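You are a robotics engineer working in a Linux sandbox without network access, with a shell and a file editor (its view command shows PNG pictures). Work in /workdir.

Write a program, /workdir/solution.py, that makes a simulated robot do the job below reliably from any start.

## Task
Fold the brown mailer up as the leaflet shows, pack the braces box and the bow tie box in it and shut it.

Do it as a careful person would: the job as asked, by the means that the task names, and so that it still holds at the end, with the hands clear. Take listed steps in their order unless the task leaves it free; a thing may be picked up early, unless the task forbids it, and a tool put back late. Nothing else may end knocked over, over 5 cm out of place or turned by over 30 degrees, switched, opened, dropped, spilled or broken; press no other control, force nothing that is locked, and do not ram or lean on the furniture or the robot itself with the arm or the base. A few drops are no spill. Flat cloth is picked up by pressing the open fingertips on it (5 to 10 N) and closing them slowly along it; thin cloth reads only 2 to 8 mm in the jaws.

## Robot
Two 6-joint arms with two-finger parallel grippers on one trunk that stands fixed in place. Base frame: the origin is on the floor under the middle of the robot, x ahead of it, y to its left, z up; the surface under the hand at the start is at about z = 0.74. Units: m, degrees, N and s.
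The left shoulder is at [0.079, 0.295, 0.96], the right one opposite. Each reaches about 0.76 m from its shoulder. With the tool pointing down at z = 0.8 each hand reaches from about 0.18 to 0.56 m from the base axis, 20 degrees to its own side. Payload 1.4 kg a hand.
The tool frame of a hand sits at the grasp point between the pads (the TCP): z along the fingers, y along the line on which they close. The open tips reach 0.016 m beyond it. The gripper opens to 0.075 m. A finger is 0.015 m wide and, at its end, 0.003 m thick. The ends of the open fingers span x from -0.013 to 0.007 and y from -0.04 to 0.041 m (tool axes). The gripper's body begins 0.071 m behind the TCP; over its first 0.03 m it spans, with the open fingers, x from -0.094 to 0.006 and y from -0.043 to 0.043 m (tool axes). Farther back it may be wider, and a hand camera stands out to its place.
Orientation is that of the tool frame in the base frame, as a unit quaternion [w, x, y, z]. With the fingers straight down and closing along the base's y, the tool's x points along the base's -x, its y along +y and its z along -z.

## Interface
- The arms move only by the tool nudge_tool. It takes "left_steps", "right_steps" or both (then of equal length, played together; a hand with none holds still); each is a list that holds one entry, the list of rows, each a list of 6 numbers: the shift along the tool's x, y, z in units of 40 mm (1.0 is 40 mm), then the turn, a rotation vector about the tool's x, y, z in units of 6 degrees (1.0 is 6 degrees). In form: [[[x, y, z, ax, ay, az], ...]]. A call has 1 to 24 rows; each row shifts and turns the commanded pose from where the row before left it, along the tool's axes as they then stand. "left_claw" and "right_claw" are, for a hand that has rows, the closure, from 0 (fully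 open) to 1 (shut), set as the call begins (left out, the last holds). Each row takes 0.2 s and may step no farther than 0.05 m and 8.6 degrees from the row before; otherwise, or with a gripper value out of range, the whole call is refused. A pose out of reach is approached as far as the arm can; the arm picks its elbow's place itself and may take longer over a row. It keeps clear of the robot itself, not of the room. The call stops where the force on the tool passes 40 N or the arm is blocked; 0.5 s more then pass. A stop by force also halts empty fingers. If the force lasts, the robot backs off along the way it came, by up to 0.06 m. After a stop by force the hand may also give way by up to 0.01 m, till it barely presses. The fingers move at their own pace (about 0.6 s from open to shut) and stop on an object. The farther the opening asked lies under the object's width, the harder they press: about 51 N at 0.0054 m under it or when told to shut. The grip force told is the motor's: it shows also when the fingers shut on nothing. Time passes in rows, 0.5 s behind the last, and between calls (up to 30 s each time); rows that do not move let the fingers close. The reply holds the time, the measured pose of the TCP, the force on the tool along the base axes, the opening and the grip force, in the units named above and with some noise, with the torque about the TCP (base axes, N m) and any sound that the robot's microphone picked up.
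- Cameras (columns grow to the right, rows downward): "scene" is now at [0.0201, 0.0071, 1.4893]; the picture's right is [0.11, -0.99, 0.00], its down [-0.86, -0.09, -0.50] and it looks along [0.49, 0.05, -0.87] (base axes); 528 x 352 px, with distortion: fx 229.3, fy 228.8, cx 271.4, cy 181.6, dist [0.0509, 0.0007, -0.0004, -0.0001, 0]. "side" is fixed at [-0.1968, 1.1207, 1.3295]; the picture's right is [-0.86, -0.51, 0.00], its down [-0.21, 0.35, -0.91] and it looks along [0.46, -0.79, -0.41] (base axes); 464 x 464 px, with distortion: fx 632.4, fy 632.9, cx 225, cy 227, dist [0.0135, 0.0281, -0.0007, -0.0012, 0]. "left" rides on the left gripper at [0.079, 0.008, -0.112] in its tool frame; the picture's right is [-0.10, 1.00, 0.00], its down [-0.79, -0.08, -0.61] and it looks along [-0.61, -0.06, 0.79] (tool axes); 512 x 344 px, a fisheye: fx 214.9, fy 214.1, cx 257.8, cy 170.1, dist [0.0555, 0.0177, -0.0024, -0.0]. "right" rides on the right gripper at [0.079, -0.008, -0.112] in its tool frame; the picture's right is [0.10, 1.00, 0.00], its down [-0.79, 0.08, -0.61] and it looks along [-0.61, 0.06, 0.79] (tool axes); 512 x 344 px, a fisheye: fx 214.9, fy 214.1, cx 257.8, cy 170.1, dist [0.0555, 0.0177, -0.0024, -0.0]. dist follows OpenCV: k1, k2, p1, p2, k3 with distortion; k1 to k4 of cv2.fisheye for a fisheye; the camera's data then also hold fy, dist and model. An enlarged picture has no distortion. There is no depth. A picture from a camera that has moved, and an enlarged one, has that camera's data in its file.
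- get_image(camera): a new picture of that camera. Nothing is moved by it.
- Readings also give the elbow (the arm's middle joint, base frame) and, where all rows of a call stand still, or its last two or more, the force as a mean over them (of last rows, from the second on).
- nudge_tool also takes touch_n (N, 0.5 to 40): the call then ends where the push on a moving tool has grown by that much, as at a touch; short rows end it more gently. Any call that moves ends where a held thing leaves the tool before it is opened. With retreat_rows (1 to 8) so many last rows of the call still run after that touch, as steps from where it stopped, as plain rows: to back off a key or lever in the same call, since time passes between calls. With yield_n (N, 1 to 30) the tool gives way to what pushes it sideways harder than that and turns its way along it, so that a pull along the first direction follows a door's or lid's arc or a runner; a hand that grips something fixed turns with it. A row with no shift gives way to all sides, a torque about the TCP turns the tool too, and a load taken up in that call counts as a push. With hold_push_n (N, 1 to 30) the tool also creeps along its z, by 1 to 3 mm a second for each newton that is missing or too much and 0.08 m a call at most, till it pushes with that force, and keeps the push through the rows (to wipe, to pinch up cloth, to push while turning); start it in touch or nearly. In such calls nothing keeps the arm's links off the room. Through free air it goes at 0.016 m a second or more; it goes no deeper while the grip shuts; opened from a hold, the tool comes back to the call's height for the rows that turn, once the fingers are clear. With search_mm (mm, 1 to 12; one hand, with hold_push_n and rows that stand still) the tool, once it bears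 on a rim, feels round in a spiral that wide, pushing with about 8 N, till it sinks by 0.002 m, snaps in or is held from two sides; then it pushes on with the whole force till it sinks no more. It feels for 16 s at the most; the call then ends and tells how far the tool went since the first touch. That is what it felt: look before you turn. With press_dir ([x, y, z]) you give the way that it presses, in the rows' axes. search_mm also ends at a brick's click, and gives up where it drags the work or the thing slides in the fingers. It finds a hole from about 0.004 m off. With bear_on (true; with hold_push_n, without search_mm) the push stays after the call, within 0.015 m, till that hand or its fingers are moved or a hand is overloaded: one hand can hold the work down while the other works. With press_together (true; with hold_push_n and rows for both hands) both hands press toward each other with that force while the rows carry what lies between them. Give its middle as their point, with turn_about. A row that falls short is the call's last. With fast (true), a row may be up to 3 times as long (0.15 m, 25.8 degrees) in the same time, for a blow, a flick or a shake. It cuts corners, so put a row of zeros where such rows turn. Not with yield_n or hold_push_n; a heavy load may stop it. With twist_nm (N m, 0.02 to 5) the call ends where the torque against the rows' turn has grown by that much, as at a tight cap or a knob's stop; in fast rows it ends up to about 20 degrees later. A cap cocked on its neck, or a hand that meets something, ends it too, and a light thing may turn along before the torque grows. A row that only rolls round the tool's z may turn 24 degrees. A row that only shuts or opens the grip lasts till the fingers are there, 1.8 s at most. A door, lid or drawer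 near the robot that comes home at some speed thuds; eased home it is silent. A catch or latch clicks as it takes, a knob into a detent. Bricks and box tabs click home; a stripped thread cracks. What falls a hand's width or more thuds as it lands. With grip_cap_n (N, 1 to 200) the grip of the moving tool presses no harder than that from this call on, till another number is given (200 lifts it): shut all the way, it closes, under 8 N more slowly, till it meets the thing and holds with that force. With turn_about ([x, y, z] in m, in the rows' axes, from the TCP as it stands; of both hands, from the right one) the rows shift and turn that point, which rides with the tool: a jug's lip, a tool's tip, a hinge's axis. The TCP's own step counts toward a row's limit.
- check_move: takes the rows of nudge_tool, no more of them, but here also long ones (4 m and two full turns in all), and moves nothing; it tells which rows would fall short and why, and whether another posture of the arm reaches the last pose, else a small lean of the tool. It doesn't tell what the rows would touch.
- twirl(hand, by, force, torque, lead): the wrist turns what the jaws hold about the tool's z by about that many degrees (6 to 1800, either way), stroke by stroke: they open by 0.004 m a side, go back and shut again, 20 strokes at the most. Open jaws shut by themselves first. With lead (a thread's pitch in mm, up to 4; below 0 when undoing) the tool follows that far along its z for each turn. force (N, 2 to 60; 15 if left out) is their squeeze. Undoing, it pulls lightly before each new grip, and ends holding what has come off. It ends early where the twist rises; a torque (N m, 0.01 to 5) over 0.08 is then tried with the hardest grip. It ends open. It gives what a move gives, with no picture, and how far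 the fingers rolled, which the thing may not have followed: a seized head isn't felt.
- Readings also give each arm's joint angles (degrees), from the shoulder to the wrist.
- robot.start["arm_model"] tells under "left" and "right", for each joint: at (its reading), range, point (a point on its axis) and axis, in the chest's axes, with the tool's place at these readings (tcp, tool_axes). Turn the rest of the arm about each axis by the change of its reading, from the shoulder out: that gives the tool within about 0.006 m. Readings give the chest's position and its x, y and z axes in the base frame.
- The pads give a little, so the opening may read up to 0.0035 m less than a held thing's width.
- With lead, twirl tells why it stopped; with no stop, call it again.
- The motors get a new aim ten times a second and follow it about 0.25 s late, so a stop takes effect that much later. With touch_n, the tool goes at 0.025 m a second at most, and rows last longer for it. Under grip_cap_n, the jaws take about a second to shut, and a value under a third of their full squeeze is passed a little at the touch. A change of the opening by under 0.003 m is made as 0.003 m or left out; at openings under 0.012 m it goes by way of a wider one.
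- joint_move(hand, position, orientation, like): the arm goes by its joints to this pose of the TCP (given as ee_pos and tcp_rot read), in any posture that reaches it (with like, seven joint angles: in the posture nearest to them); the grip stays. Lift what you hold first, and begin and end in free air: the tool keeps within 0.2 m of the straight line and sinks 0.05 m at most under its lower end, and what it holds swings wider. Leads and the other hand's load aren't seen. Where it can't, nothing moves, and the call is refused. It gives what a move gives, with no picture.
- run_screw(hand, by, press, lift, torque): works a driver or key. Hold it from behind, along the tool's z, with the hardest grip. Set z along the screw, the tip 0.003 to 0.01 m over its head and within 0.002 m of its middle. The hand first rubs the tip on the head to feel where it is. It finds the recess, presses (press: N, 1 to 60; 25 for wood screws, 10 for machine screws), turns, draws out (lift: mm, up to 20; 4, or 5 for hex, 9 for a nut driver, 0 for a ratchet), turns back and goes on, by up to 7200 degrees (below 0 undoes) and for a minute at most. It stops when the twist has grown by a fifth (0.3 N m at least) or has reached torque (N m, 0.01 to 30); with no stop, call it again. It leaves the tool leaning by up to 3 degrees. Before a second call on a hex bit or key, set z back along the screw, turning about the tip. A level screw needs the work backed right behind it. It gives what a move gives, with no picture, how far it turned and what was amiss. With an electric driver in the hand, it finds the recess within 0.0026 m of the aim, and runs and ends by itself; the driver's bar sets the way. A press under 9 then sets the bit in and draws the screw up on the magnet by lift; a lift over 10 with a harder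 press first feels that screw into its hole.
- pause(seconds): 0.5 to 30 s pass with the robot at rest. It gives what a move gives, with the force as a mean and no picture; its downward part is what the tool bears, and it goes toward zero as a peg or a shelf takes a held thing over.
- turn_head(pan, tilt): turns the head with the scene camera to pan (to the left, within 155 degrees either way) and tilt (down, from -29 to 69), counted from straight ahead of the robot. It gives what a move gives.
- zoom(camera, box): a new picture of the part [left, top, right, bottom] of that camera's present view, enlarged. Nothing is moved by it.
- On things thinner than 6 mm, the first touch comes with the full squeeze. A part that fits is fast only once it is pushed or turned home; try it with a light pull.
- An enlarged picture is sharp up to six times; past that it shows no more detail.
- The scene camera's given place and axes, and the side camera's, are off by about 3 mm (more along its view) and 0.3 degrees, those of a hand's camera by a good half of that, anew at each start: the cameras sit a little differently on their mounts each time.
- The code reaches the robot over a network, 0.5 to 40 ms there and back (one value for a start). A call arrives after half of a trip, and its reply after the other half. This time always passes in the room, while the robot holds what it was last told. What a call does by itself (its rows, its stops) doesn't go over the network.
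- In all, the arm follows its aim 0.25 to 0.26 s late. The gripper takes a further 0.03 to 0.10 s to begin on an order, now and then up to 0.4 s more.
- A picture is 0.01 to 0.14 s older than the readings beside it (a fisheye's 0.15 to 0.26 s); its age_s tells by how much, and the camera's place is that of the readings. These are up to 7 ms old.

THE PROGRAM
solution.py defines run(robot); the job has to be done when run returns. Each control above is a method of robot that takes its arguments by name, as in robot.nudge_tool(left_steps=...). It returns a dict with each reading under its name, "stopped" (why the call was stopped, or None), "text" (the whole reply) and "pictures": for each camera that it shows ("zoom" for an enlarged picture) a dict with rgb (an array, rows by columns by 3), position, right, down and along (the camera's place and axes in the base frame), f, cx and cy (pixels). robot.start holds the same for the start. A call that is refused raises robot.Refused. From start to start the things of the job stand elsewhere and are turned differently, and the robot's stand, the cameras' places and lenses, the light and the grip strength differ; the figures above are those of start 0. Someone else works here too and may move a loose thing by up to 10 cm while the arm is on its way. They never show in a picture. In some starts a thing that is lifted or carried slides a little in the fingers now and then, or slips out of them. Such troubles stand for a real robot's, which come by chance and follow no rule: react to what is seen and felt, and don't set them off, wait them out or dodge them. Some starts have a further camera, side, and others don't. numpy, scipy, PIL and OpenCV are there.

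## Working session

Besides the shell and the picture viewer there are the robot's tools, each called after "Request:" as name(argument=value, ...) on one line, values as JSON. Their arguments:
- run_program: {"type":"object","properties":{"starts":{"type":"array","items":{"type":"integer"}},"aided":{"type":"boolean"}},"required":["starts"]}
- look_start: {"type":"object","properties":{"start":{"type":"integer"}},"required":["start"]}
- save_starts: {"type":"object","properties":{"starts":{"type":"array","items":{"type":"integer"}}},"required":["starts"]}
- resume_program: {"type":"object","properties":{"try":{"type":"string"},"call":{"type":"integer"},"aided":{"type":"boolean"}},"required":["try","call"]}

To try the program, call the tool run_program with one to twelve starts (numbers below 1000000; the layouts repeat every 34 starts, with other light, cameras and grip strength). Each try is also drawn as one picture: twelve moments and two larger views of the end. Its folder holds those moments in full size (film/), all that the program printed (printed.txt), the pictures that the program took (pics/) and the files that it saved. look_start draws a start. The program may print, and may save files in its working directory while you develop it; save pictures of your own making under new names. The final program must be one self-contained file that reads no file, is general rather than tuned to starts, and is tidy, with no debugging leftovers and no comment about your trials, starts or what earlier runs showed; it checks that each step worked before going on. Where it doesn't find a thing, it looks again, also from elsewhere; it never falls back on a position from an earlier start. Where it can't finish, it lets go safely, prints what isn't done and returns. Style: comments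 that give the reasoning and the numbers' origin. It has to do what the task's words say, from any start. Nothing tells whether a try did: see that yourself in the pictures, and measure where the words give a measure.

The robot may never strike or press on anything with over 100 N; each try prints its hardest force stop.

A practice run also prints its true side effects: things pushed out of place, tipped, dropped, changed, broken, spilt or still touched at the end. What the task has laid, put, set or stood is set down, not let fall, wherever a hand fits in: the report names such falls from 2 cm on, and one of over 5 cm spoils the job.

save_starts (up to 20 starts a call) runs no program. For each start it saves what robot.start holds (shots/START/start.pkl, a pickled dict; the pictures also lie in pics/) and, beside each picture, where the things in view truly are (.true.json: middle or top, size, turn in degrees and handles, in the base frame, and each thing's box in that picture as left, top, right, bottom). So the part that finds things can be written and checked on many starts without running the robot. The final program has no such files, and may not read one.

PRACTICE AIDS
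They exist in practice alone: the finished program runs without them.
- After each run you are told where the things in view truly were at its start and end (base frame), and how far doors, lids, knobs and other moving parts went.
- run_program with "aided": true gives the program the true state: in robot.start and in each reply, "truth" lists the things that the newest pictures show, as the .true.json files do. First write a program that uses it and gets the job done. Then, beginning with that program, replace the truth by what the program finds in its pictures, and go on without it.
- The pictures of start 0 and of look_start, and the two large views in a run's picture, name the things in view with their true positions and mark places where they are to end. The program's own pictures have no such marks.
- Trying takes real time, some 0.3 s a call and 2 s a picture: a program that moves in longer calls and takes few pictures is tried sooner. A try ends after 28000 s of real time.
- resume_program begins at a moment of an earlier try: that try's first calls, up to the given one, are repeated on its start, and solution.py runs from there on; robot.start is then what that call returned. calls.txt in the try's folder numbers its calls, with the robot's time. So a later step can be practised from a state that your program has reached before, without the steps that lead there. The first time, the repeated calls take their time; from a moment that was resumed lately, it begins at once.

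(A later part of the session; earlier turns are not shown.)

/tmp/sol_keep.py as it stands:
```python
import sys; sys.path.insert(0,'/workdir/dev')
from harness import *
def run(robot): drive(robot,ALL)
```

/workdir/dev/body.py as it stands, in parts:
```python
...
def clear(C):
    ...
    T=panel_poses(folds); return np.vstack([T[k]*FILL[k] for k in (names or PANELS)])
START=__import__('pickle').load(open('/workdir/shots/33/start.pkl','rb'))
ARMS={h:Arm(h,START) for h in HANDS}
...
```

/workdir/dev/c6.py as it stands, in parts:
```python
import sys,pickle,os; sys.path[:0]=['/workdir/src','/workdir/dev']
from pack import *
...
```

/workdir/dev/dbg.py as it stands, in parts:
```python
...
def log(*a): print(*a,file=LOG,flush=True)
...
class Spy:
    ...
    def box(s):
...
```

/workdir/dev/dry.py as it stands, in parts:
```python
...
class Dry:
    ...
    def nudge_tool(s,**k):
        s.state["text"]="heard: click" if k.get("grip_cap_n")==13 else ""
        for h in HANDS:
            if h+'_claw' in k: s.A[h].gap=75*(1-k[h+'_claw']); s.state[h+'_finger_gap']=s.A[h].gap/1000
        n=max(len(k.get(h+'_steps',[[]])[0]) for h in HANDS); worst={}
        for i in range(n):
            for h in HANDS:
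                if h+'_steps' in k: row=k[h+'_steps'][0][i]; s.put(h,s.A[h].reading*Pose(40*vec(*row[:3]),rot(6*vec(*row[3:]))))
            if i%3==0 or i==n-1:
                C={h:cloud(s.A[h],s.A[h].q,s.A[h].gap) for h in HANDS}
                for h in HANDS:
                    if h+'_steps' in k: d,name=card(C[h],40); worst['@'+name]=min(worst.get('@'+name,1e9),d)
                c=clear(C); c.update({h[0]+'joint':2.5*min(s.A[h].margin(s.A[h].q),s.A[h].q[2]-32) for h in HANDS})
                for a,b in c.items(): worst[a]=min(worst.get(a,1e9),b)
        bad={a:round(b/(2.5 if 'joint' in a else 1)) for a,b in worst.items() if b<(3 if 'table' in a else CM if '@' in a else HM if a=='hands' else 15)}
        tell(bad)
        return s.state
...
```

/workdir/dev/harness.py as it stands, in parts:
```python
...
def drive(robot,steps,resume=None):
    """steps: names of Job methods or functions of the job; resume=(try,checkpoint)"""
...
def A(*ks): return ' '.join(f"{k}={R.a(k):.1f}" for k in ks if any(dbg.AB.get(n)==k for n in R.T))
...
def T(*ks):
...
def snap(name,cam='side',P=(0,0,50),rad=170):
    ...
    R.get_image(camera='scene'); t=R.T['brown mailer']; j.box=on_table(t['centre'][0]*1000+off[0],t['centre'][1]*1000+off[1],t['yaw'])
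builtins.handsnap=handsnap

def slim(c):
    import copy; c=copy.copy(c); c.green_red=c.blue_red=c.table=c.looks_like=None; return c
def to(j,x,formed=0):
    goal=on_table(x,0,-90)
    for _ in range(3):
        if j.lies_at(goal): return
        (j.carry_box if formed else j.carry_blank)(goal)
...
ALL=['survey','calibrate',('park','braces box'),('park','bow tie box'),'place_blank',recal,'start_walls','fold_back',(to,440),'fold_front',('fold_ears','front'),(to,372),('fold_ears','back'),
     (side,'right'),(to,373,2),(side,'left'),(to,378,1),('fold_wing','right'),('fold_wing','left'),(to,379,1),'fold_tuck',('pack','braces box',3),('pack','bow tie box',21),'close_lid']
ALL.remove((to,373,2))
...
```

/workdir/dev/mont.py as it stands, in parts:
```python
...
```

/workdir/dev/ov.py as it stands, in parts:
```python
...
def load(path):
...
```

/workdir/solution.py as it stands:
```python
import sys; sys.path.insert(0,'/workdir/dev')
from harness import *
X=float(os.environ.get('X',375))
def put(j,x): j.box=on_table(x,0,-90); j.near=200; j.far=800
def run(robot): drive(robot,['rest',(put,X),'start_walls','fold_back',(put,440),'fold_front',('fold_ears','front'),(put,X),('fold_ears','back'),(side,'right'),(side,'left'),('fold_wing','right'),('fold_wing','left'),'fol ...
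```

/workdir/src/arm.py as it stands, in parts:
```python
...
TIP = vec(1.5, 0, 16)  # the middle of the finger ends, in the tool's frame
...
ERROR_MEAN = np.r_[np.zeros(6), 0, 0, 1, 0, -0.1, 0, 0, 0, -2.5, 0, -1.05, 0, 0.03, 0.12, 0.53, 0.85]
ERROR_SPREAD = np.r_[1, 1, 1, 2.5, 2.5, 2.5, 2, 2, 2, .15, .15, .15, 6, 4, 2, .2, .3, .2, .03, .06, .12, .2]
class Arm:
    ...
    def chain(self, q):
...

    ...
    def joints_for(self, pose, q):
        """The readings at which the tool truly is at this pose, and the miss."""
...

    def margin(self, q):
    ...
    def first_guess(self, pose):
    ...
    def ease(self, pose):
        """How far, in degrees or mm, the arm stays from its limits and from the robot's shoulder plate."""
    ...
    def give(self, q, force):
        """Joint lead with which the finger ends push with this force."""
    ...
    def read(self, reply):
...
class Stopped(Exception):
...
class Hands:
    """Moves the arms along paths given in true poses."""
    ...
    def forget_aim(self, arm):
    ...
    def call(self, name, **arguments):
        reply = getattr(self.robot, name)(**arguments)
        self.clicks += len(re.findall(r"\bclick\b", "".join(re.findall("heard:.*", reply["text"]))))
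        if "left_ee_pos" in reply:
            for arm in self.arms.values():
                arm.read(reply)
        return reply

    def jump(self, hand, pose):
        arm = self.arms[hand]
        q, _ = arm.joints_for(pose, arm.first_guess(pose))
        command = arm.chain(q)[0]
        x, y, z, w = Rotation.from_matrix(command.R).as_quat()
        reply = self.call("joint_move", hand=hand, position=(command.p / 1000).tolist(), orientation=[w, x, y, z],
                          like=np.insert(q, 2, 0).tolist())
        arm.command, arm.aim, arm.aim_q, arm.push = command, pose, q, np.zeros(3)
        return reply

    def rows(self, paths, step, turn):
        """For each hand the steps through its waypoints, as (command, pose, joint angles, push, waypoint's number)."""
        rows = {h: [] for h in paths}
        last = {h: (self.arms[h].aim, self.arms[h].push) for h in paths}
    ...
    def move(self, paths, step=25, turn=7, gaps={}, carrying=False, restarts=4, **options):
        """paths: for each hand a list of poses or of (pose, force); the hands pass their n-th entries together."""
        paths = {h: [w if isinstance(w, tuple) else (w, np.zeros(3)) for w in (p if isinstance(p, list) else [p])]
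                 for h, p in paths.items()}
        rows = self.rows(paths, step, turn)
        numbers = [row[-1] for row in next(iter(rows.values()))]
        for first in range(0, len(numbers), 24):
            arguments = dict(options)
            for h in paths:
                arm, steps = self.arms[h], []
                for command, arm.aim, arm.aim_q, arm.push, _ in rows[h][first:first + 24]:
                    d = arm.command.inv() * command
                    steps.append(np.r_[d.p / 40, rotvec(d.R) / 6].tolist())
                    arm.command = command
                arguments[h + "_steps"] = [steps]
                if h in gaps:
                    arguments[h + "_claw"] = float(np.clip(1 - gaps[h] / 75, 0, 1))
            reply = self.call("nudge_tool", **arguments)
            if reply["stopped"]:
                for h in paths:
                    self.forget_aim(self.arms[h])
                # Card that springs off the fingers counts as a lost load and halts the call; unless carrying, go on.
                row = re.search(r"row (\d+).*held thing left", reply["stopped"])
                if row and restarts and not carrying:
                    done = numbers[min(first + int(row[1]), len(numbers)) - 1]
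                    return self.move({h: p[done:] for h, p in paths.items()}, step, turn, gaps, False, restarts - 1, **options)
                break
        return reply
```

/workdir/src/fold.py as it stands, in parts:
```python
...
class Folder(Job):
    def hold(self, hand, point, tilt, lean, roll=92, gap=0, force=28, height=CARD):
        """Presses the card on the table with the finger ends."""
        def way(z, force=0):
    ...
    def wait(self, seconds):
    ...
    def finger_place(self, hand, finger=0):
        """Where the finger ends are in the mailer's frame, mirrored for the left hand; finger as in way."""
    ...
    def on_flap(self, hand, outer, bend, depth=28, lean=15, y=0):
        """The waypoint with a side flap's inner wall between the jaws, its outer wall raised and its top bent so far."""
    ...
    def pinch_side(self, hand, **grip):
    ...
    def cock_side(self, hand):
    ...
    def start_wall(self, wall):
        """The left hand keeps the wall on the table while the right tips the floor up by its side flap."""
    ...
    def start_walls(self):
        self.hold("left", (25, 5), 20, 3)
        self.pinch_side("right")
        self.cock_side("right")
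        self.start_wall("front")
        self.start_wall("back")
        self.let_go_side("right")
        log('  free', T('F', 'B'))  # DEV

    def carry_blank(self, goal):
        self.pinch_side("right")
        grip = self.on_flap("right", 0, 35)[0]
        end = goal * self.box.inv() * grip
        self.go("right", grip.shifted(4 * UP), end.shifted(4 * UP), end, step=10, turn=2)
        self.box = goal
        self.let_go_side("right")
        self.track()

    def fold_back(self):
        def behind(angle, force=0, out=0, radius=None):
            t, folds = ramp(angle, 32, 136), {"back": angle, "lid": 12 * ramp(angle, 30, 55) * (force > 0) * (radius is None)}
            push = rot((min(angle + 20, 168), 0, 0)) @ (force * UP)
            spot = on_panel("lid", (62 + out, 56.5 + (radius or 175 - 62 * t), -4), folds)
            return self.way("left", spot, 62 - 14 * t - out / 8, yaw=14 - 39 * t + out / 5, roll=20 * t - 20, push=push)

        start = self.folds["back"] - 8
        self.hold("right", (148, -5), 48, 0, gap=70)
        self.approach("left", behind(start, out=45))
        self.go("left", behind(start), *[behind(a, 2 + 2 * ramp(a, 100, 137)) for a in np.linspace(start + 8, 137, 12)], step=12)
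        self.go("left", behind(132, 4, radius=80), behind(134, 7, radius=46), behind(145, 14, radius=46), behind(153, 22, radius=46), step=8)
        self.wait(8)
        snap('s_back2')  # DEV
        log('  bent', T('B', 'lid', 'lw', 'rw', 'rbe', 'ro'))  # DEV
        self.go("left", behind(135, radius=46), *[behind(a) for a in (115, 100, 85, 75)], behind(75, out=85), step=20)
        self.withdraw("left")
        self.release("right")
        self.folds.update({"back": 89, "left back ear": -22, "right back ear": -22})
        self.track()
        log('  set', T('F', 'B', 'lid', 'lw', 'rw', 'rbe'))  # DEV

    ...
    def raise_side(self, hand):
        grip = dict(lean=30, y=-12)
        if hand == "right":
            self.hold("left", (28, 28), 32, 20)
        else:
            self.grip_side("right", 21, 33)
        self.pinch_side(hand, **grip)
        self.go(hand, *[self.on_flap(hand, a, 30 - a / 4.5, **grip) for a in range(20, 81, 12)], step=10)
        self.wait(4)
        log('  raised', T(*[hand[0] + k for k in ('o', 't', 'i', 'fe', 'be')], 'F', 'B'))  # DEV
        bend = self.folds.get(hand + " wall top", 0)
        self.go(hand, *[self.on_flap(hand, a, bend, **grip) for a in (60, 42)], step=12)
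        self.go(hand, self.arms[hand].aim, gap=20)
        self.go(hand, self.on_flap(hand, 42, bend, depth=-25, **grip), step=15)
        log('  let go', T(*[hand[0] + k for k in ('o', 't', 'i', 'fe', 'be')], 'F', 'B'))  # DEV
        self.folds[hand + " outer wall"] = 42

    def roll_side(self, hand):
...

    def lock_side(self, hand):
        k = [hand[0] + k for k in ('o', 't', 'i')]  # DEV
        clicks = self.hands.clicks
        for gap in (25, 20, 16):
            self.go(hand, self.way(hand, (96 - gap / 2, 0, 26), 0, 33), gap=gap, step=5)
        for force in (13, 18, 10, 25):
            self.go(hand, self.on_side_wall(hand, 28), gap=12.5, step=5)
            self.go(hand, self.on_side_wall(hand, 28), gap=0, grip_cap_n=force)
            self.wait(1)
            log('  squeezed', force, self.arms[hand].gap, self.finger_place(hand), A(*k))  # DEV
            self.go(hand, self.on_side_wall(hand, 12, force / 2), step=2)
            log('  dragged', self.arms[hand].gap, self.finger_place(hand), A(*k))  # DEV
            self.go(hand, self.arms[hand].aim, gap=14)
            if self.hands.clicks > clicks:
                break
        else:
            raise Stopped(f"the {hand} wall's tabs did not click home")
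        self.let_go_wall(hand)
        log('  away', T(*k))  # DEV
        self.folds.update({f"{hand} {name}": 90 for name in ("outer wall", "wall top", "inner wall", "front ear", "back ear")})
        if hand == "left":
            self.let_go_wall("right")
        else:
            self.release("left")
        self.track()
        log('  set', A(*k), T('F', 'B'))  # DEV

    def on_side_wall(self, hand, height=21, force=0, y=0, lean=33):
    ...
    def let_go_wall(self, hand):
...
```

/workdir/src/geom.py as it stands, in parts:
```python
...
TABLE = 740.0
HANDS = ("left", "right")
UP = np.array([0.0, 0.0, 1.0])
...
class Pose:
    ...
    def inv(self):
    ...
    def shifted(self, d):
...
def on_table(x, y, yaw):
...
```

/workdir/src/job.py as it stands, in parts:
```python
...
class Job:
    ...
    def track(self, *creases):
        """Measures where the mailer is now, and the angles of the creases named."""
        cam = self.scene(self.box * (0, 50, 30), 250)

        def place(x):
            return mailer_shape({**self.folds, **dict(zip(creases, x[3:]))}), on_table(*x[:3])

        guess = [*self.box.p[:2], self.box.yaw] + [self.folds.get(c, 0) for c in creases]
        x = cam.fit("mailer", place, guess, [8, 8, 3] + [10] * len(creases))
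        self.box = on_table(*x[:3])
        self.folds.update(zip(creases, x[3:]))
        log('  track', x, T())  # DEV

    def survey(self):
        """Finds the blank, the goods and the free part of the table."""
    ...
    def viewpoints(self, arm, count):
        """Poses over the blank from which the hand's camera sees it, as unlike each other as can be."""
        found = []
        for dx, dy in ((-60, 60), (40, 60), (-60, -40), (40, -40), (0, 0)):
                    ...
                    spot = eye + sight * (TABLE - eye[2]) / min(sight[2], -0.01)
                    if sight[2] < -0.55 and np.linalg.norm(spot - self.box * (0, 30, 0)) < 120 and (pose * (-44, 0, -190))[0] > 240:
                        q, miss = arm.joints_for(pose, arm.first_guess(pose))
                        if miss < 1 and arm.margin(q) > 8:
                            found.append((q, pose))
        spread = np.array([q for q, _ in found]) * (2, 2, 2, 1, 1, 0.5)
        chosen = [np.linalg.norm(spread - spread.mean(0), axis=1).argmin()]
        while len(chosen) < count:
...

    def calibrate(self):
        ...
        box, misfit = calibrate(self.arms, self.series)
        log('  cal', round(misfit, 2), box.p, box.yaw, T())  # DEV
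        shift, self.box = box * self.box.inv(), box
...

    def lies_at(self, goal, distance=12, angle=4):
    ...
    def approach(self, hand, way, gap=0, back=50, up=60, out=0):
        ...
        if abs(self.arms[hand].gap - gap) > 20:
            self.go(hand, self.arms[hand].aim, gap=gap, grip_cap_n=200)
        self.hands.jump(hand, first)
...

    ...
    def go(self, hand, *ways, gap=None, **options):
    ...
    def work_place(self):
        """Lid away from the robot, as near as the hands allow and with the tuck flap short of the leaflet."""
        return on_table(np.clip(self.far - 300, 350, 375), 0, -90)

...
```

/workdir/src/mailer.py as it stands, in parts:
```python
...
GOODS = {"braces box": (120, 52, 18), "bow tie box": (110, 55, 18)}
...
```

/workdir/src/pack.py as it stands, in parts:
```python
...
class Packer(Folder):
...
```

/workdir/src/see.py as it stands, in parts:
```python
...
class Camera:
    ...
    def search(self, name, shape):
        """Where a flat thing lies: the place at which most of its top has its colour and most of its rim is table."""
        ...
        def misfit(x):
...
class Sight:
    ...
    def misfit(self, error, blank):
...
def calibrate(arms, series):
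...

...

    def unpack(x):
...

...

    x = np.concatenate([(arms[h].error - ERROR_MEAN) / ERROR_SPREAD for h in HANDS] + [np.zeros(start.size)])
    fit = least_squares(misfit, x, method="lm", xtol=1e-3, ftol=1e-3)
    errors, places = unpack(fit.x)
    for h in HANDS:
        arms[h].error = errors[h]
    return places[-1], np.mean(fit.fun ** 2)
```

```bash
cd /workdir && cp /tmp/sol_keep.py solution.py && cat > dev/reach.py <<'E'
"""smallest joint margin of each step against the mailer's place"""
import sys,os,pickle,builtins; sys.path[:0]=['/workdir/src','/workdir/dev']
from pack import *
for k in 'log T A snap handsnap'.split(): setattr(builtins,k,lambda *a,**k:'')
class Fake:
    Refused=KeyError
    start=pickle.load(open('/workdir/shots/33/start.pkl','rb'))
M=[]
def note(arm,q):
    m=np.minimum(q-arm.low,arm.high-q); m[2]=q[2]-32; M.append((m.min(),arm.name[0]+str(m.argmin()+1)))
def jump(s,hand,pose):
    a=s.arms[hand]; q,miss=a.joints_for(pose,a.first_guess(pose)); a.aim=pose; a.q=a.aim_q=q; note(a,q)
def move(s,paths,*a,gaps={},**k):
    if k.get('grip_cap_n'): s.clicks+=1
    for h,p in paths.items():
        a=s.arms[h]
        for w in (p if isinstance(p,list) else [p]):
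            w=w[0] if isinstance(w,tuple) else w; q,miss=a.joints_for(w,a.aim_q); a.aim=w; a.q=a.aim_q=q; note(a,q)
    return {'stopped':None}
Hands.jump=jump; Hands.move=move; Hands.call=lambda *a,**k:None; Job.track=lambda *a,**k:None
def sd(j,h): j.raise_side(h); j.roll_side(h); j.lock_side(h)
S=eval(os.environ.get('S',"['start_walls','fold_back','fold_front',('fold_ears','front'),('fold_ears','back'),(sd,'right'),(sd,'left'),('fold_wing','right'),('fold_wing','left'),'fold_tuck','close_lid']"))
for X in map(float,sys.argv[1:]):
    j=Packer(Fake()); j.box=on_table(X,0,-90); j.near=200; out=[]
    for st in S:
        f,*a=st if isinstance(st,tuple) else (st,); M.clear()
        getattr(j,f)(*a) if isinstance(f,str) else f(j,*a)
        m=min(M); out.append(f"{(f if isinstance(f,str) else 'side').replace('fold_','')[:6]}{a[0][0] if a else ''} {m[0]:.0f}{m[1]}")
    print(X,' | '.join(out))
E
python3 dev/reach.py 360 375 390 405 420 440 460
```

```text
360.0 start_ 14l4 | back 16r6 | front 20l4 | earsf 8r6 | earsb 10l4 | sider 24r4 | sidel 24r4 | wingr 12r6 | wingl 12l6 | tuck 15r4 | close_ 24r4
375.0 start_ 14l4 | back 17r6 | front 24r4 | earsf 12r6 | earsb 6l4 | sider 24r4 | sidel 24r4 | wingr 13r6 | wingl 13l6 | tuck 13r4 | close_ 21r3
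390.0 start_ 13r4 | back 10l3 | front 24r4 | earsf 14r6 | earsb -7r3 | sider 24r4 | sidel 24r4 | wingr 14r6 | wingl 14l6 | tuck 10r4 | close_ 21r4
405.0 start_ 8r4 | back -12l3 | front 24r4 | earsf 17r6 | earsb -41l3 | sider 24r4 | sidel 24r4 | wingr 15r6 | wingl 15l6 | tuck 5r4 | close_ 15r3
420.0 start_ 2r4 | back -41l3 | front 24r4 | earsf 19r6 | earsb -41r3 | sider 24r4 | sidel 24r4 | wingr 10r4 | wingl 10l4 | tuck -5r3 | close_ 5r3
440.0 start_ -41r3 | back -41l3 | front 24r4 | earsf 22r6 | earsb -41r3 | sider 24r4 | sidel 23l4 | wingr 8r4 | wingl 8l4 | tuck -41r3 | close_ -41r3
460.0 start_ -9l3 | back -41l3 | front 24r4 | earsf 24r4 | earsb -32r3 | sider 24r4 | sidel 24r4 | wingr -9r3 | wingl -9l3 | tuck -41r3 | close_ -41r3
```

```bash
cd /workdir && python3 - <<'E'
s=open('src/fold.py').read()
a=s.index("    def lock_side(self, hand):"); b=s.index("        self.let_go_wall(hand)\n        log('  away'")
s=s[:a]+'''    def lock_side(self, hand):
        k = [hand[0] + k for k in ('o', 't', 'i')]  # DEV
        clicks = self.hands.clicks
        for gap, y, lean in ((25, 5, 38), (20, 15, 44), (16, 25, 50)):
            self.go(hand, self.way(hand, (96 - gap / 2, y, 26), 0, lean), gap=gap, step=6)
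        for force in (8, 14, 8, 20):
            self.go(hand, self.on_side_wall(hand, 26, 0, 28, 50), gap=12.5, step=5)
            self.go(hand, self.on_side_wall(hand, 26, 0, 28, 50), gap=0, grip_cap_n=force)
            self.wait(1)
            log('  squeezed', force, self.arms[hand].gap, self.finger_place(hand), A(*k))  # DEV
            for z, f in ((16, 4), (12, 8), (11, 14), (10, 20)):
                self.go(hand, self.on_side_wall(hand, z, f, 28, 50), step=2)
                log('  pressed', f, self.arms[hand].gap, self.finger_place(hand), self.arms[hand].force, A(*k), T('F', 'B'), self.hands.clicks)  # DEV
            snap('s_lock%d' % force)  # DEV
            self.go(hand, self.arms[hand].aim, gap=14)
            if self.hands.clicks > clicks:
                break
        else:
            raise Stopped(f"the {hand} wall's tabs did not click home")
'''+s[b:]
open('src/fold.py','w').write(s)
E
cat > solution.py <<'E'
import sys; sys.path.insert(0,'/workdir/dev')
from harness import *
def run(robot): drive(robot,[(side,'right'),(side,'left')],('078_start0','fold_ears_back'))
E
sed -i 's/k.get("grip_cap_n")==13/k.get("grip_cap_n")==8/' dev/dry.py; CM=4 python3 dev/dry.py 0 | cut -c1-200
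```

```text
roll_side:235 {'@right inner wall/finger': 1}
roll_side:239 {'hands': 24}
lock_side:246 {'@right front ear/finger': 3, 'hands': 24}
lock_side:246 {'@right front ear/finger': 2}
lock_side:248 {'@right front ear/finger': 4}
lock_side:253 {'@right front ear/finger': 2}
lock_side:256 {'@right front ear/finger': 3}
lock_side:261/let_go_wall:281 {'@right front ear/finger': 3}
lock_side:261/let_go_wall:283/withdraw:159/rest:23 {'JUMP right inner wall/finger': 1}
raise_side:210/grip_side:276 {'@right front ear/finger': 2}
raise_side:210/grip_side:277 {'@right front ear/finger': 2}
raise_side:211/pinch_side:55/scoop_side:46 {'@left wing/finger': 3}
roll_side:234 {'@left inner wall/finger': 3}
lock_side:246 {'@left front ear/finger': 3}
lock_side:248 {'@left front ear/finger': 4}
lock_side:253 {'@left front ear/finger': 3}
lock_side:256 {'@left front ear/finger': 3}
lock_side:261/let_go_wall:281 {'@left front ear/finger': 3}
lock_side:261/let_go_wall:283/withdraw:159/rest:23 {'JUMP left inner wall/finger': 1}
lock_side:265/let_go_wall:281 {'@right front ear/finger': 2}
dry ok
```

Request:
resume_program(try="078_start0", call=330, aided=true)

```text
start 0: the program ran to its end; ended at 659 s after 93 calls; force stops 0; side effects: none; picture: runs/079_start0/film.png
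truly, at the start (base frame, m): brown mailer middle [0.463, 0.097, 0.741], turned -152.0 degrees; braces box middle [0.426, -0.341, 0.749], turned 78.0 degrees; brown mailer inside top [0.465, 0.094, 0.743], turned -152.0 degrees; bow tie box middle [0.434, 0.474, 0.749], turned 112.0 degrees; brown mailer right front ear middle [0.321, 0.119, 0.741], turned to -0.0 degrees (shut 90.0, open 0.0); brown mailer front wall middle [0.422, 0.174, 0.741], turned to 0.0 degrees (shut 90.0, open 0.0); brown mailer right inner wall middle [0.294, 0.008, 0.741], turned to 0.0 degrees (shut 90.0, open 0.0); brown mailer right wall top middle [0.323, 0.024, 0.741], turned to 0.0 degrees (shut 90.0, open 0.0); brown mailer right back ear middle [0.401, -0.032, 0.741], turned to 0.0 degrees (shut 90.0, open 0.0); brown mailer right outer wall middle [0.353, 0.039, 0.741], turned to -0.0 degrees (shut 90.0, open 0.0); brown mailer right lid wing middle [0.451, -0.104, 0.741], turned to 0.0 degrees (shut 90.0, open 0.0); brown mailer left front ear middle [0.524, 0.227, 0.741], turned to -0.0 degrees (shut 90.0, open 0.0); brown mailer left outer wall middle [0.572, 0.155, 0.741], turned to -0.0 degrees (shut 90.0, open 0.0); brown mailer back wall middle [0.503, 0.02, 0.741], turned to -0.0 degrees (shut 90.0, open 0.0); brown mailer left wall top middle [0.602, 0.171, 0.741], turned to 0.0 degrees (shut 90.0, open 0.0); brown mailer lid middle [0.543, -0.055, 0.741], turned to -0.0 degrees (shut 90.0, open 0.0)
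truly, at the end (base frame, m): brown mailer middle [0.402, 0.012, 0.741], turned -92.0 degrees; braces box middle [0.43, -0.376, 0.749], turned 1.0 degrees; brown mailer inside top [0.406, 0.012, 0.743], turned -92.0 degrees; bow tie box middle [0.434, 0.474, 0.749], turned 112.0 degrees; brown mailer left lid wing middle [0.463, 0.115, 0.858], turned to 0.1 degrees (shut 90.0, open 0.0); brown mailer right lid wing middle [0.458, -0.094, 0.858], turned to -1.4 degrees (shut 90.0, open 0.0); brown mailer left wall top middle [0.405, 0.102, 0.802], turned to 91.9 degrees (shut 90.0, open 0.0); brown mailer left front ear middle [0.373, 0.103, 0.771], turned to 89.5 degrees (shut 90.0, open 0.0); brown mailer left outer wall middle [0.405, 0.106, 0.772], turned to 89.5 degrees (shut 90.0, open 0.0); brown mailer right wall top middle [0.4, -0.078, 0.803], turned to 83.4 degrees (shut 90.0, open 0.0); brown mailer left inner wall middle [0.405, 0.099, 0.772], turned to 87.4 degrees (shut 90.0, open 0.0); brown mailer left back ear middle [0.437, 0.101, 0.771], turned to 89.5 degrees (shut 90.0, open 0.0); brown mailer right front ear middle [0.368, -0.077, 0.771], turned to 89.5 degrees (shut 90.0, open 0.0); brown mailer right outer wall middle [0.4, -0.081, 0.772], turned to 89.6 degrees (shut 90.0, open 0.0)
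truly, parts that move: brown mailer right front ear turns from 90 (shut) to 0 (open) degrees: -0 at the start, -28.4 to 146.3 on the way, 89.5 at the end; brown mailer front wall turns from 90 (shut) to 0 (open) degrees: 0 at the start, 0 to 147.3 on the way, 89.2 at the end; brown mailer right inner wall turns from 90 (shut) to 0 (open) degrees: 0 at the start, -1.5 to 111.4 on the way, 95.9 at the end; brown mailer right wall top turns from 90 (shut) to 0 (open) degrees: 0 at the start, -0.1 to 84.9 on the way, 83.4 at the end; brown mailer right back ear turns from 90 (shut) to 0 (open) degrees: 0 at the start, -21.8 to 135.4 on the way, 89.5 at the end; brown mailer right outer wall turns from 90 (shut) to 0 (open) degrees: -0 at the start, -0.2 to 90.4 on the way, 89.6 at the end; brown mailer right lid wing turns from 90 (shut) to 0 (open) degrees: 0 at the start, -1.4 to 0.2 on the way, -1.4 at the end; brown mailer left front ear turns from 90 (shut) to 0 (open) degrees: -0 at the start, -22.7 to 143.9 on the way, 89.5 at the end
```

```bash
cd /workdir && dev/L; G=0.7 python3 dev/mont.py m 3 1.2 's_*.png'
```

```text
  hold [37.4 20.8 -7.8] [-0.5 -0.4 26.4]
  pinched 2.2 [374,8,0 y-90 t0] ro=6 rt=30 ri=-1 lo=1 lt=-0 li=0
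  raised [375,8,1 y-89 t0] ro=74 rt=20 ri=-2 rfe=88 rbe=86 F=87 B=82
  let go [375,8,0 y-89 t0] ro=39 rt=27 ri=1 rfe=86 rbe=80 F=87 B=82
  rolled [375,8,0 y-89 t0] ro=89 rt=72 ri=85 rfe=89 rbe=89 F=87 B=81
  squeezed 8 9.0 [88.9 25.1 23.7] ro=90.0 rt=68.6 ri=111.4
  pressed 4 9.4 [88.9 27.3 16.9] [-3.3 -1.7 10.8] ro=90.0 rt=69.1 ri=110.9 [375,8,0 y-89 t0] F=86 B=82 0
  pressed 8 9.4 [89.  27.1 13.7] [-3.4 -0.4 21.1] ro=90.0 rt=70.9 ri=109.2 [375,8,0 y-89 t0] F=86 B=82 0
  pressed 14 9.4 [90.8 23.9  9.3] [-4.3 -0.3 26.3] ro=89.9 rt=74.8 ri=105.4 [375,8,0 y-89 t0] F=86 B=83 0
  pressed 20 9.4 [92.6 21.5  5.6] [-4.5  0.4 24.5] ro=89.7 rt=79.3 ri=101.0 [375,8,0 y-89 t0] F=86 B=83 0
   >> 365  ['heard: click, click']
  away [375,8,0 y-89 t0] ro=90 rt=84 ri=95
  track [378.    5.2 -88.5] [376,7,0 y-89 t0] 
  set ro=89.5 rt=84.5 ri=94.8 [376,7,0 y-89 t0] F=88 B=88
== side_right call 372 t 578
  grip 8.6 [ 91.5 -17.7  19.1] [376,5,1 y-89 t0] 
  lifted [215.8   0.   -2.4] [376,5,1 y-88 t0] ro=90 rt=85 ri=96 lo=6 lt=5 li=5
  lifted [215.    0.   -2.4] [376,4,1 y-88 t0] ro=90 rt=85 ri=96 lo=6 lt=6 li=6
  pinched 2.2 [376,4,1 y-88 t0] ro=90 rt=85 ri=96 lo=9 lt=12 li=13
  raised [377,4,2 y-89 t1] lo=76 lt=8 li=8 lfe=88 lbe=88 F=88 B=88
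  let go [376,4,1 y-88 t0] lo=40 lt=1 li=1 lfe=85 lbe=84 F=88 B=88
  rolled [377,4,0 y-88 t0] lo=90 lt=99 li=56 lfe=90 lbe=90 F=88 B=88
   ~~ 404 nudge_tool [ 5. -2.  1.] -1.0 lock_side:246
   >> 404 stopped in row 2 (left hand): the held thing left the tool; the comman ['heard: click, click']
  squeezed 8 9.0 [86.7 26.3 25.3] lo=89.7 lt=81.6 li=98.8
  pressed 4 9.4 [85.2 31.1 22.9] [-9.6  1.6 18.5] lo=89.7 lt=81.6 li=98.8 [386,0,1 y-92 t0] F=89 B=88 4
  pressed 8 9.4 [85.5 32.2 18.8] [-11.1   1.   22.9] lo=89.8 lt=81.6 li=98.8 [387,0,1 y-92 t0] F=89 B=88 4
  pressed 14 9.4 [86.2 31.4 16. ] [-6.1 -0.1 23.4] lo=89.7 lt=81.9 li=98.4 [387,0,1 y-92 t0] F=89 B=88 4
  pressed 20 9.4 [89.2 27.8  9.5] [-2.4  0.5 23.7] lo=89.7 lt=82.1 li=98.3 [387,0,1 y-92 t0] F=89 B=88 4
  away [385,0,0 y-92 t0] lo=90 lt=92 li=87
   ~~ 419 nudge_tool [19. 13. 18.] 1.0 lock_side:265/let_go_wall:281
   ~~ 420 nudge_tool [ -2.  -1. -18.] -1.0 lock_side:265/let_go_wall:282
  track [403.1  11.  -91.6] [402,12,0 y-92 t0] 
  set lo=89.5 lt=91.9 li=87.4 [402,12,0 y-92 t0] F=89 B=89
== side_left call 423 t 659
/workdir/runs/079_start0 1
```

```bash
cd /workdir && grep -E "^ *(403|404|405|419)\b" runs/079_start0/calls.txt | cut -c1-400; grep -rhoE "the held thing left the tool; the [^\[]*" runs/0[2-6]*/log.txt runs/0[0-6]*/printed.txt | sort | uniq -c | sort -rn | head -3;  grep -rhoE "the force on the tool passed[^\[]*" runs/0[0-6]*/log.txt runs/0[0-6]*/printed.txt | awk '{print length, $0}' | sort -rn | head -2
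```

```text
403 636.0 s nudge_tool
404 637.5 s nudge_tool
405 638.2 s nudge_tool
419 655.0 s nudge_tool
      9 the held thing left the tool; the comma 
      7 the held thing left the tool; the commanded pose is now the measured one']
      7 the held thing left the tool; the commanded pose is now the measured one 
131 the force on the tool passed its limit at 40 N (the readings are from after the stop); the commanded pose is now the measured one']
131 the force on the tool passed its limit at 40 N (the readings are from after the stop); the commanded pose is now the measured one']
```

```bash
cd /workdir && cat > /tmp/a.py <<'E'
import sys,pickle,os; sys.path[:0]=['/workdir/src','/workdir/dev']
from pack import *
np.set_printoptions(precision=1,suppress=True,linewidth=200)
n,j=pickle.load(open('/workdir/runs/079_start0/ck_side_right.pkl','rb'))
a=j.arms['right']; p,_=j.on_side_wall('right',21,15,-14,33); q,_=a.joints_for(p,a.first_guess(p))
print(a.chain(q+a.give(q,-15*UP))[0]*TIP-a.chain(q)[0]*TIP)
E
python3 /tmp/a.py; grep -n "nudge\|joint\|pause" runs/079_start0/calls.txt | sed -n '1,3p'; grep -c . runs/079_start0/printed.txt
```

```text
[-27.4 -16.7 -15.8]
1:1 1.2 s joint_move
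2:2 2.8 s joint_move
8:8 6.1 s joint_move
0
```

```bash
cd /workdir && python3 - <<'E'
s=open('src/arm.py').read()
a=s.index("            reply = self.call(\"nudge_tool\", **arguments)")
s=s[:a]+'''            reply = self.call("nudge_tool", **arguments)
            stop = reply["stopped"]
            if not stop:
                continue
            # A stop drops the commands of both hands to where they are, so one that holds the work must press anew.
            holder = {h: (arm.aim, arm.push * (0.8 if f"({h} hand): the force" in stop else 1))
                      for h, arm in self.arms.items() if h not in paths and arm.aim * TIP @ UP < TABLE + 200}
            for arm in self.arms.values():
                self.forget_aim(arm)
            if holder and restarts:
                self.move(holder, step, restarts=0)
            # Card that springs off the fingers counts as a lost load; that and a stop for the holder's sake do no harm.
            harmless = "held thing left" in stop or any(f"({h} hand)" in stop for h in holder)
            row = re.search(r"row (\\d+)", stop)
            if carrying or "touch_n" in options and not harmless:
                break
            if not (harmless and row):
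                raise Stopped(stop)
            if not restarts:
                break
            done = numbers[min(first + int(row[1]), len(numbers)) - 1]
            return self.move({h: p[done:] for h, p in paths.items()}, step, turn, gaps, False, restarts - 1, **options)
        return reply
'''
s=s.replace('''        reply = self.call("joint_move", hand=hand, position=(command.p / 1000).tolist(), orientation=[w, x, y, z],
                          like=np.insert(q, 2, 0).tolist())
        arm.command, arm.aim, arm.aim_q, arm.push = command, pose, q, np.zeros(3)
        return reply
''','''        reply = self.call("joint_move", hand=hand, position=(command.p / 1000).tolist(), orientation=[w, x, y, z],
                          like=np.insert(q, 2, 0).tolist())
        if reply["stopped"]:
            for arm in self.arms.values():
                self.forget_aim(arm)
            raise Stopped(reply["stopped"])
        arm.command, arm.aim, arm.aim_q, arm.push = command, pose, q, np.zeros(3)
''')
s=s.replace('''        reply = getattr(self.robot, name)(**arguments)
''','''        try:
            reply = getattr(self.robot, name)(**arguments)
        except self.robot.Refused as refusal:
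            raise Stopped(f"{name} was refused: {refusal}") from None
''')
open('src/arm.py','w').write(s)

s=open('src/see.py').read()
s=s.replace('''    x = np.concatenate([(arms[h].error - ERROR_MEAN) / ERROR_SPREAD for h in HANDS] + [np.zeros(start.size)])
    fit = least_squares(misfit, x, method="lm", xtol=1e-3, ftol=1e-3)
    errors, places = unpack(fit.x)
    for h in HANDS:
''','''    x = np.concatenate([(arms[h].error - ERROR_MEAN) / ERROR_SPREAD for h in HANDS] + [np.zeros(start.size)])
    for _ in range(6):
        fit = least_squares(misfit, x, method="lm", xtol=1e-3, ftol=1e-3)
        errors, places = unpack(fit.x)
        # Six numbers of unit spread hardly ever add up to more than 7: such a picture was misread and is left out.
        rated = [(np.linalg.norm(s.misfit(errors[s.arm.name], place)), s, sights)
                 for (sights, _), place in zip(series, places) for s in sights]
        worst, sight, sights = max(rated, key=lambda r: r[0])
        if worst < 7:
            break
        sights.remove(sight)
    for h in HANDS:
''')
open('src/see.py','w').write(s)

s=open('src/job.py').read()
s=s.replace('''                    if sight[2] < -0.55 and np.linalg.norm(spot - self.box * (0, 30, 0)) < 120 and (pose * (-44, 0, -190))[0] > 240:
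                        q, miss = arm.joints_for(pose, arm.first_guess(pose))
                        if miss < 1 and arm.margin(q) > 8:
                            found.append((q, pose))
''','''                    if (sight[2] < -0.55 and np.linalg.norm(spot - self.box * (0, 30, 0)) < 120
                            and (pose * (-44, 0, -190))[0] > 240 and arm.ease(pose) > 8):
                        found.append((arm.joints_for(pose, arm.first_guess(pose))[0], pose))
''')
s=s.replace('''        """Lid away from the robot, as near as the hands allow and with the tuck flap short of the leaflet."""
        return on_table(np.clip(self.far - 300, 350, 375), 0, -90)''','''        """Lid away from the robot, the front wall (117 mm) on the table and the tuck flap (280 mm) short of the leaflet."""
        return on_table(np.clip(min(max(self.near + 115, 372), self.far - 292), 350, 420), 0, -90)''')
s=s.replace('''        log('  track', x, T())  # DEV
''','''        log('  track', x, T())  # DEV
        DUMP(self, cam)  # DEV
''')
s=s.replace("""        log('  cal', round(misfit, 2), box.p""","""        log('  cal', round(misfit, 2), [len(s) for s, _ in self.series], box.p""")
open('src/job.py','w').write(s)

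s=open('src/fold.py').read()
a=s.index("        for force in (8, 14, 8, 20):"); b=s.index("        else:\n            raise Stopped(f\"the {hand} wall's tabs")
s=s[:a]+'''        for gap, force in ((13, 0), (11.5, 8), (11.5, 14), (12.5, 8), (11.5, 20)):
            self.go(hand, self.on_side_wall(hand, 24, 0, 28, 50), gap=gap, step=5)
            if self.hands.clicks > clicks + 1:
                break
            self.go(hand, self.on_side_wall(hand, 10, 2, 28, 50), self.on_side_wall(hand, 8, 14, 28, 50), step=3)
            log('  pressed', self.arms[hand].gap, self.finger_place(hand), self.arms[hand].force, A(*k), T('F', 'B'), self.hands.clicks - clicks)  # DEV
            if force and self.hands.clicks <= clicks + 1:
                self.go(hand, self.on_side_wall(hand, 8, 14, 28, 50), gap=0, grip_cap_n=force)
                self.wait(1)
                self.go(hand, self.on_side_wall(hand, 8, 14, 28, 50), gap=gap)
                log('  squeezed', force, self.arms[hand].gap, self.finger_place(hand), A(*k), self.hands.clicks - clicks)  # DEV
            if self.hands.clicks > clicks + 1:
                break
'''+s[b:]
s=s.replace('''        self.let_go_wall(hand)
        log('  away', T(*k))''','''        self.go(hand, self.on_side_wall(hand, 24, 0, 28, 50), gap=16)
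        self.let_go_wall(hand)
        log('  away', T(*k))''')
s=s.replace('''        self.wait(8)
        snap('s_back2')  # DEV
        log('  bent', T(''','''        self.wait(13)
        log('  bent', self.finger_place('left'), self.arms['left'].force, T(''')
s=s.replace('''        self.wait(8)
        snap('s_front')  # DEV
        log('  bent', T(''','''        self.wait(13)
        log('  bent', self.finger_place('left'), self.arms['left'].force, T(''')
import re
s=re.sub(r"\n *snap\(.*# DEV","",s)
s=s.replace('''        self.hold("left", (25, 5), 20, 3)
        self.pinch_side("right")
        self.cock_side("right")
        self.start_wall("front")
''','''        self.hold("left", (25, 5), 20, 3, force=18)
        self.pinch_side("right")
        self.cock_side("right")
        self.start_wall("front")
        if not self.lies_at(on_table(372, 0, -90)):
            self.shift_blank(on_table(372, 0, -90))
''')
s=s.replace('''    def carry_blank(self, goal):
        self.pinch_side("right")
        grip = self.on_flap("right", 0, 35)[0]
        end = goal * self.box.inv() * grip
        self.go("right", grip.shifted(4 * UP), end.shifted(4 * UP), end, step=10, turn=2)
        self.box = goal
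''','''    def shift_blank(self, goal):
        grip = self.on_flap("right", 0, 35)[0]
        end = goal * self.box.inv() * grip
        self.go("right", grip.shifted(4 * UP), end.shifted(4 * UP), end, step=10, turn=2)
        self.box = goal

    def carry_blank(self, goal):
        self.pinch_side("right")
        self.shift_blank(goal)
''')
s=s.replace('''            self.hold("left", (28, 28), 32, 20)
''','''            self.hold("left", (28, 28), 32, 20, force=20)
''')
open('src/fold.py','w').write(s)

s=open('dev/harness.py').read()
s=s.replace("builtins.handsnap=handsnap","""builtins.handsnap=handsnap
def DUMP(j,cam):
    t=R.T.get('brown mailer')
    if not t: return
    pickle.dump(dict(rgb=cam.rgb,f=cam.f,centre=cam.centre,pose=cam.pose,box=j.box,folds=dict(j.folds),true=t,seen=list(R.seen),
        angles={n.replace('front wall','front').replace('back wall','back').replace('lid wing','wing').replace('tuck flap','tuck'):R.T[n]['now'] for n in R.T if n in dbg.AB},
        goods={n:R.T.get(n) for n in GOODS}),open(f'd_{R.n:03d}.pkl','wb'))
builtins.DUMP=DUMP""")
s=s.replace("(to,378,1)","(to,385,1)").replace("(to,379,1)","(to,384,1)")
open('dev/harness.py','w').write(s)
E
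sed -i 's/k.get("grip_cap_n")==8 else ""/k.get("grip_cap_n")==8 else ""/; s/"heard: click"/"heard: click, click"/' dev/dry.py
cat > solution.py <<'E'
import sys; sys.path.insert(0,'/workdir/dev')
from harness import *
def run(robot): drive(robot,ALL)
E
cat > dev/S <<'E'
#!/bin/bash
# usage: S RUN regex  -> matching log lines of each start of that run
cd /workdir; for d in $(ls -d runs/$1_start* | sort -t t -k3 -n); do echo "[${d##*start}] $(grep -E '^==' $d/log.txt | tail -1 | cut -c4-) $(grep -E STOPPED $d/log.txt | cut -c1-200) $(grep -A40 Traceback $d/printed.txt | grep -E 'Error' | tail -1)"; [ -n "$2" ] && grep -E "$2" $d/log.txt | cut -c1-${W:-150}; done
exit 0
E
chmod +x dev/S; grep -h "heard" runs/*/log.txt | sed 's/.*heard/heard/' | sort | uniq -c; sed -i "s/for k in 'log T A snap handsnap'/for k in 'log T A snap handsnap DUMP'/; s/s.clicks+=1/s.clicks+=2/" dev/reach.py; python3 dev/reach.py 372 420
```

```text
      8 heard: click, click']
      1 heard: thud']
      1 heard: thud, thud']
372.0 start_ 14l4 | back 17r6 | front 23l4 | earsf 11r6 | earsb 7l4 | sider 24r4 | sidel 24r4 | wingr 13r6 | wingl 13l6 | tuck 13r4 | close_ 22r3
420.0 start_ 14l4 | back 17r6 | front 23l4 | earsf 11r6 | earsb 7l4 | sider 24r4 | sidel 24r4 | wingr 13r6 | wingl 13l6 | tuck 13r4 | close_ 22r3
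```

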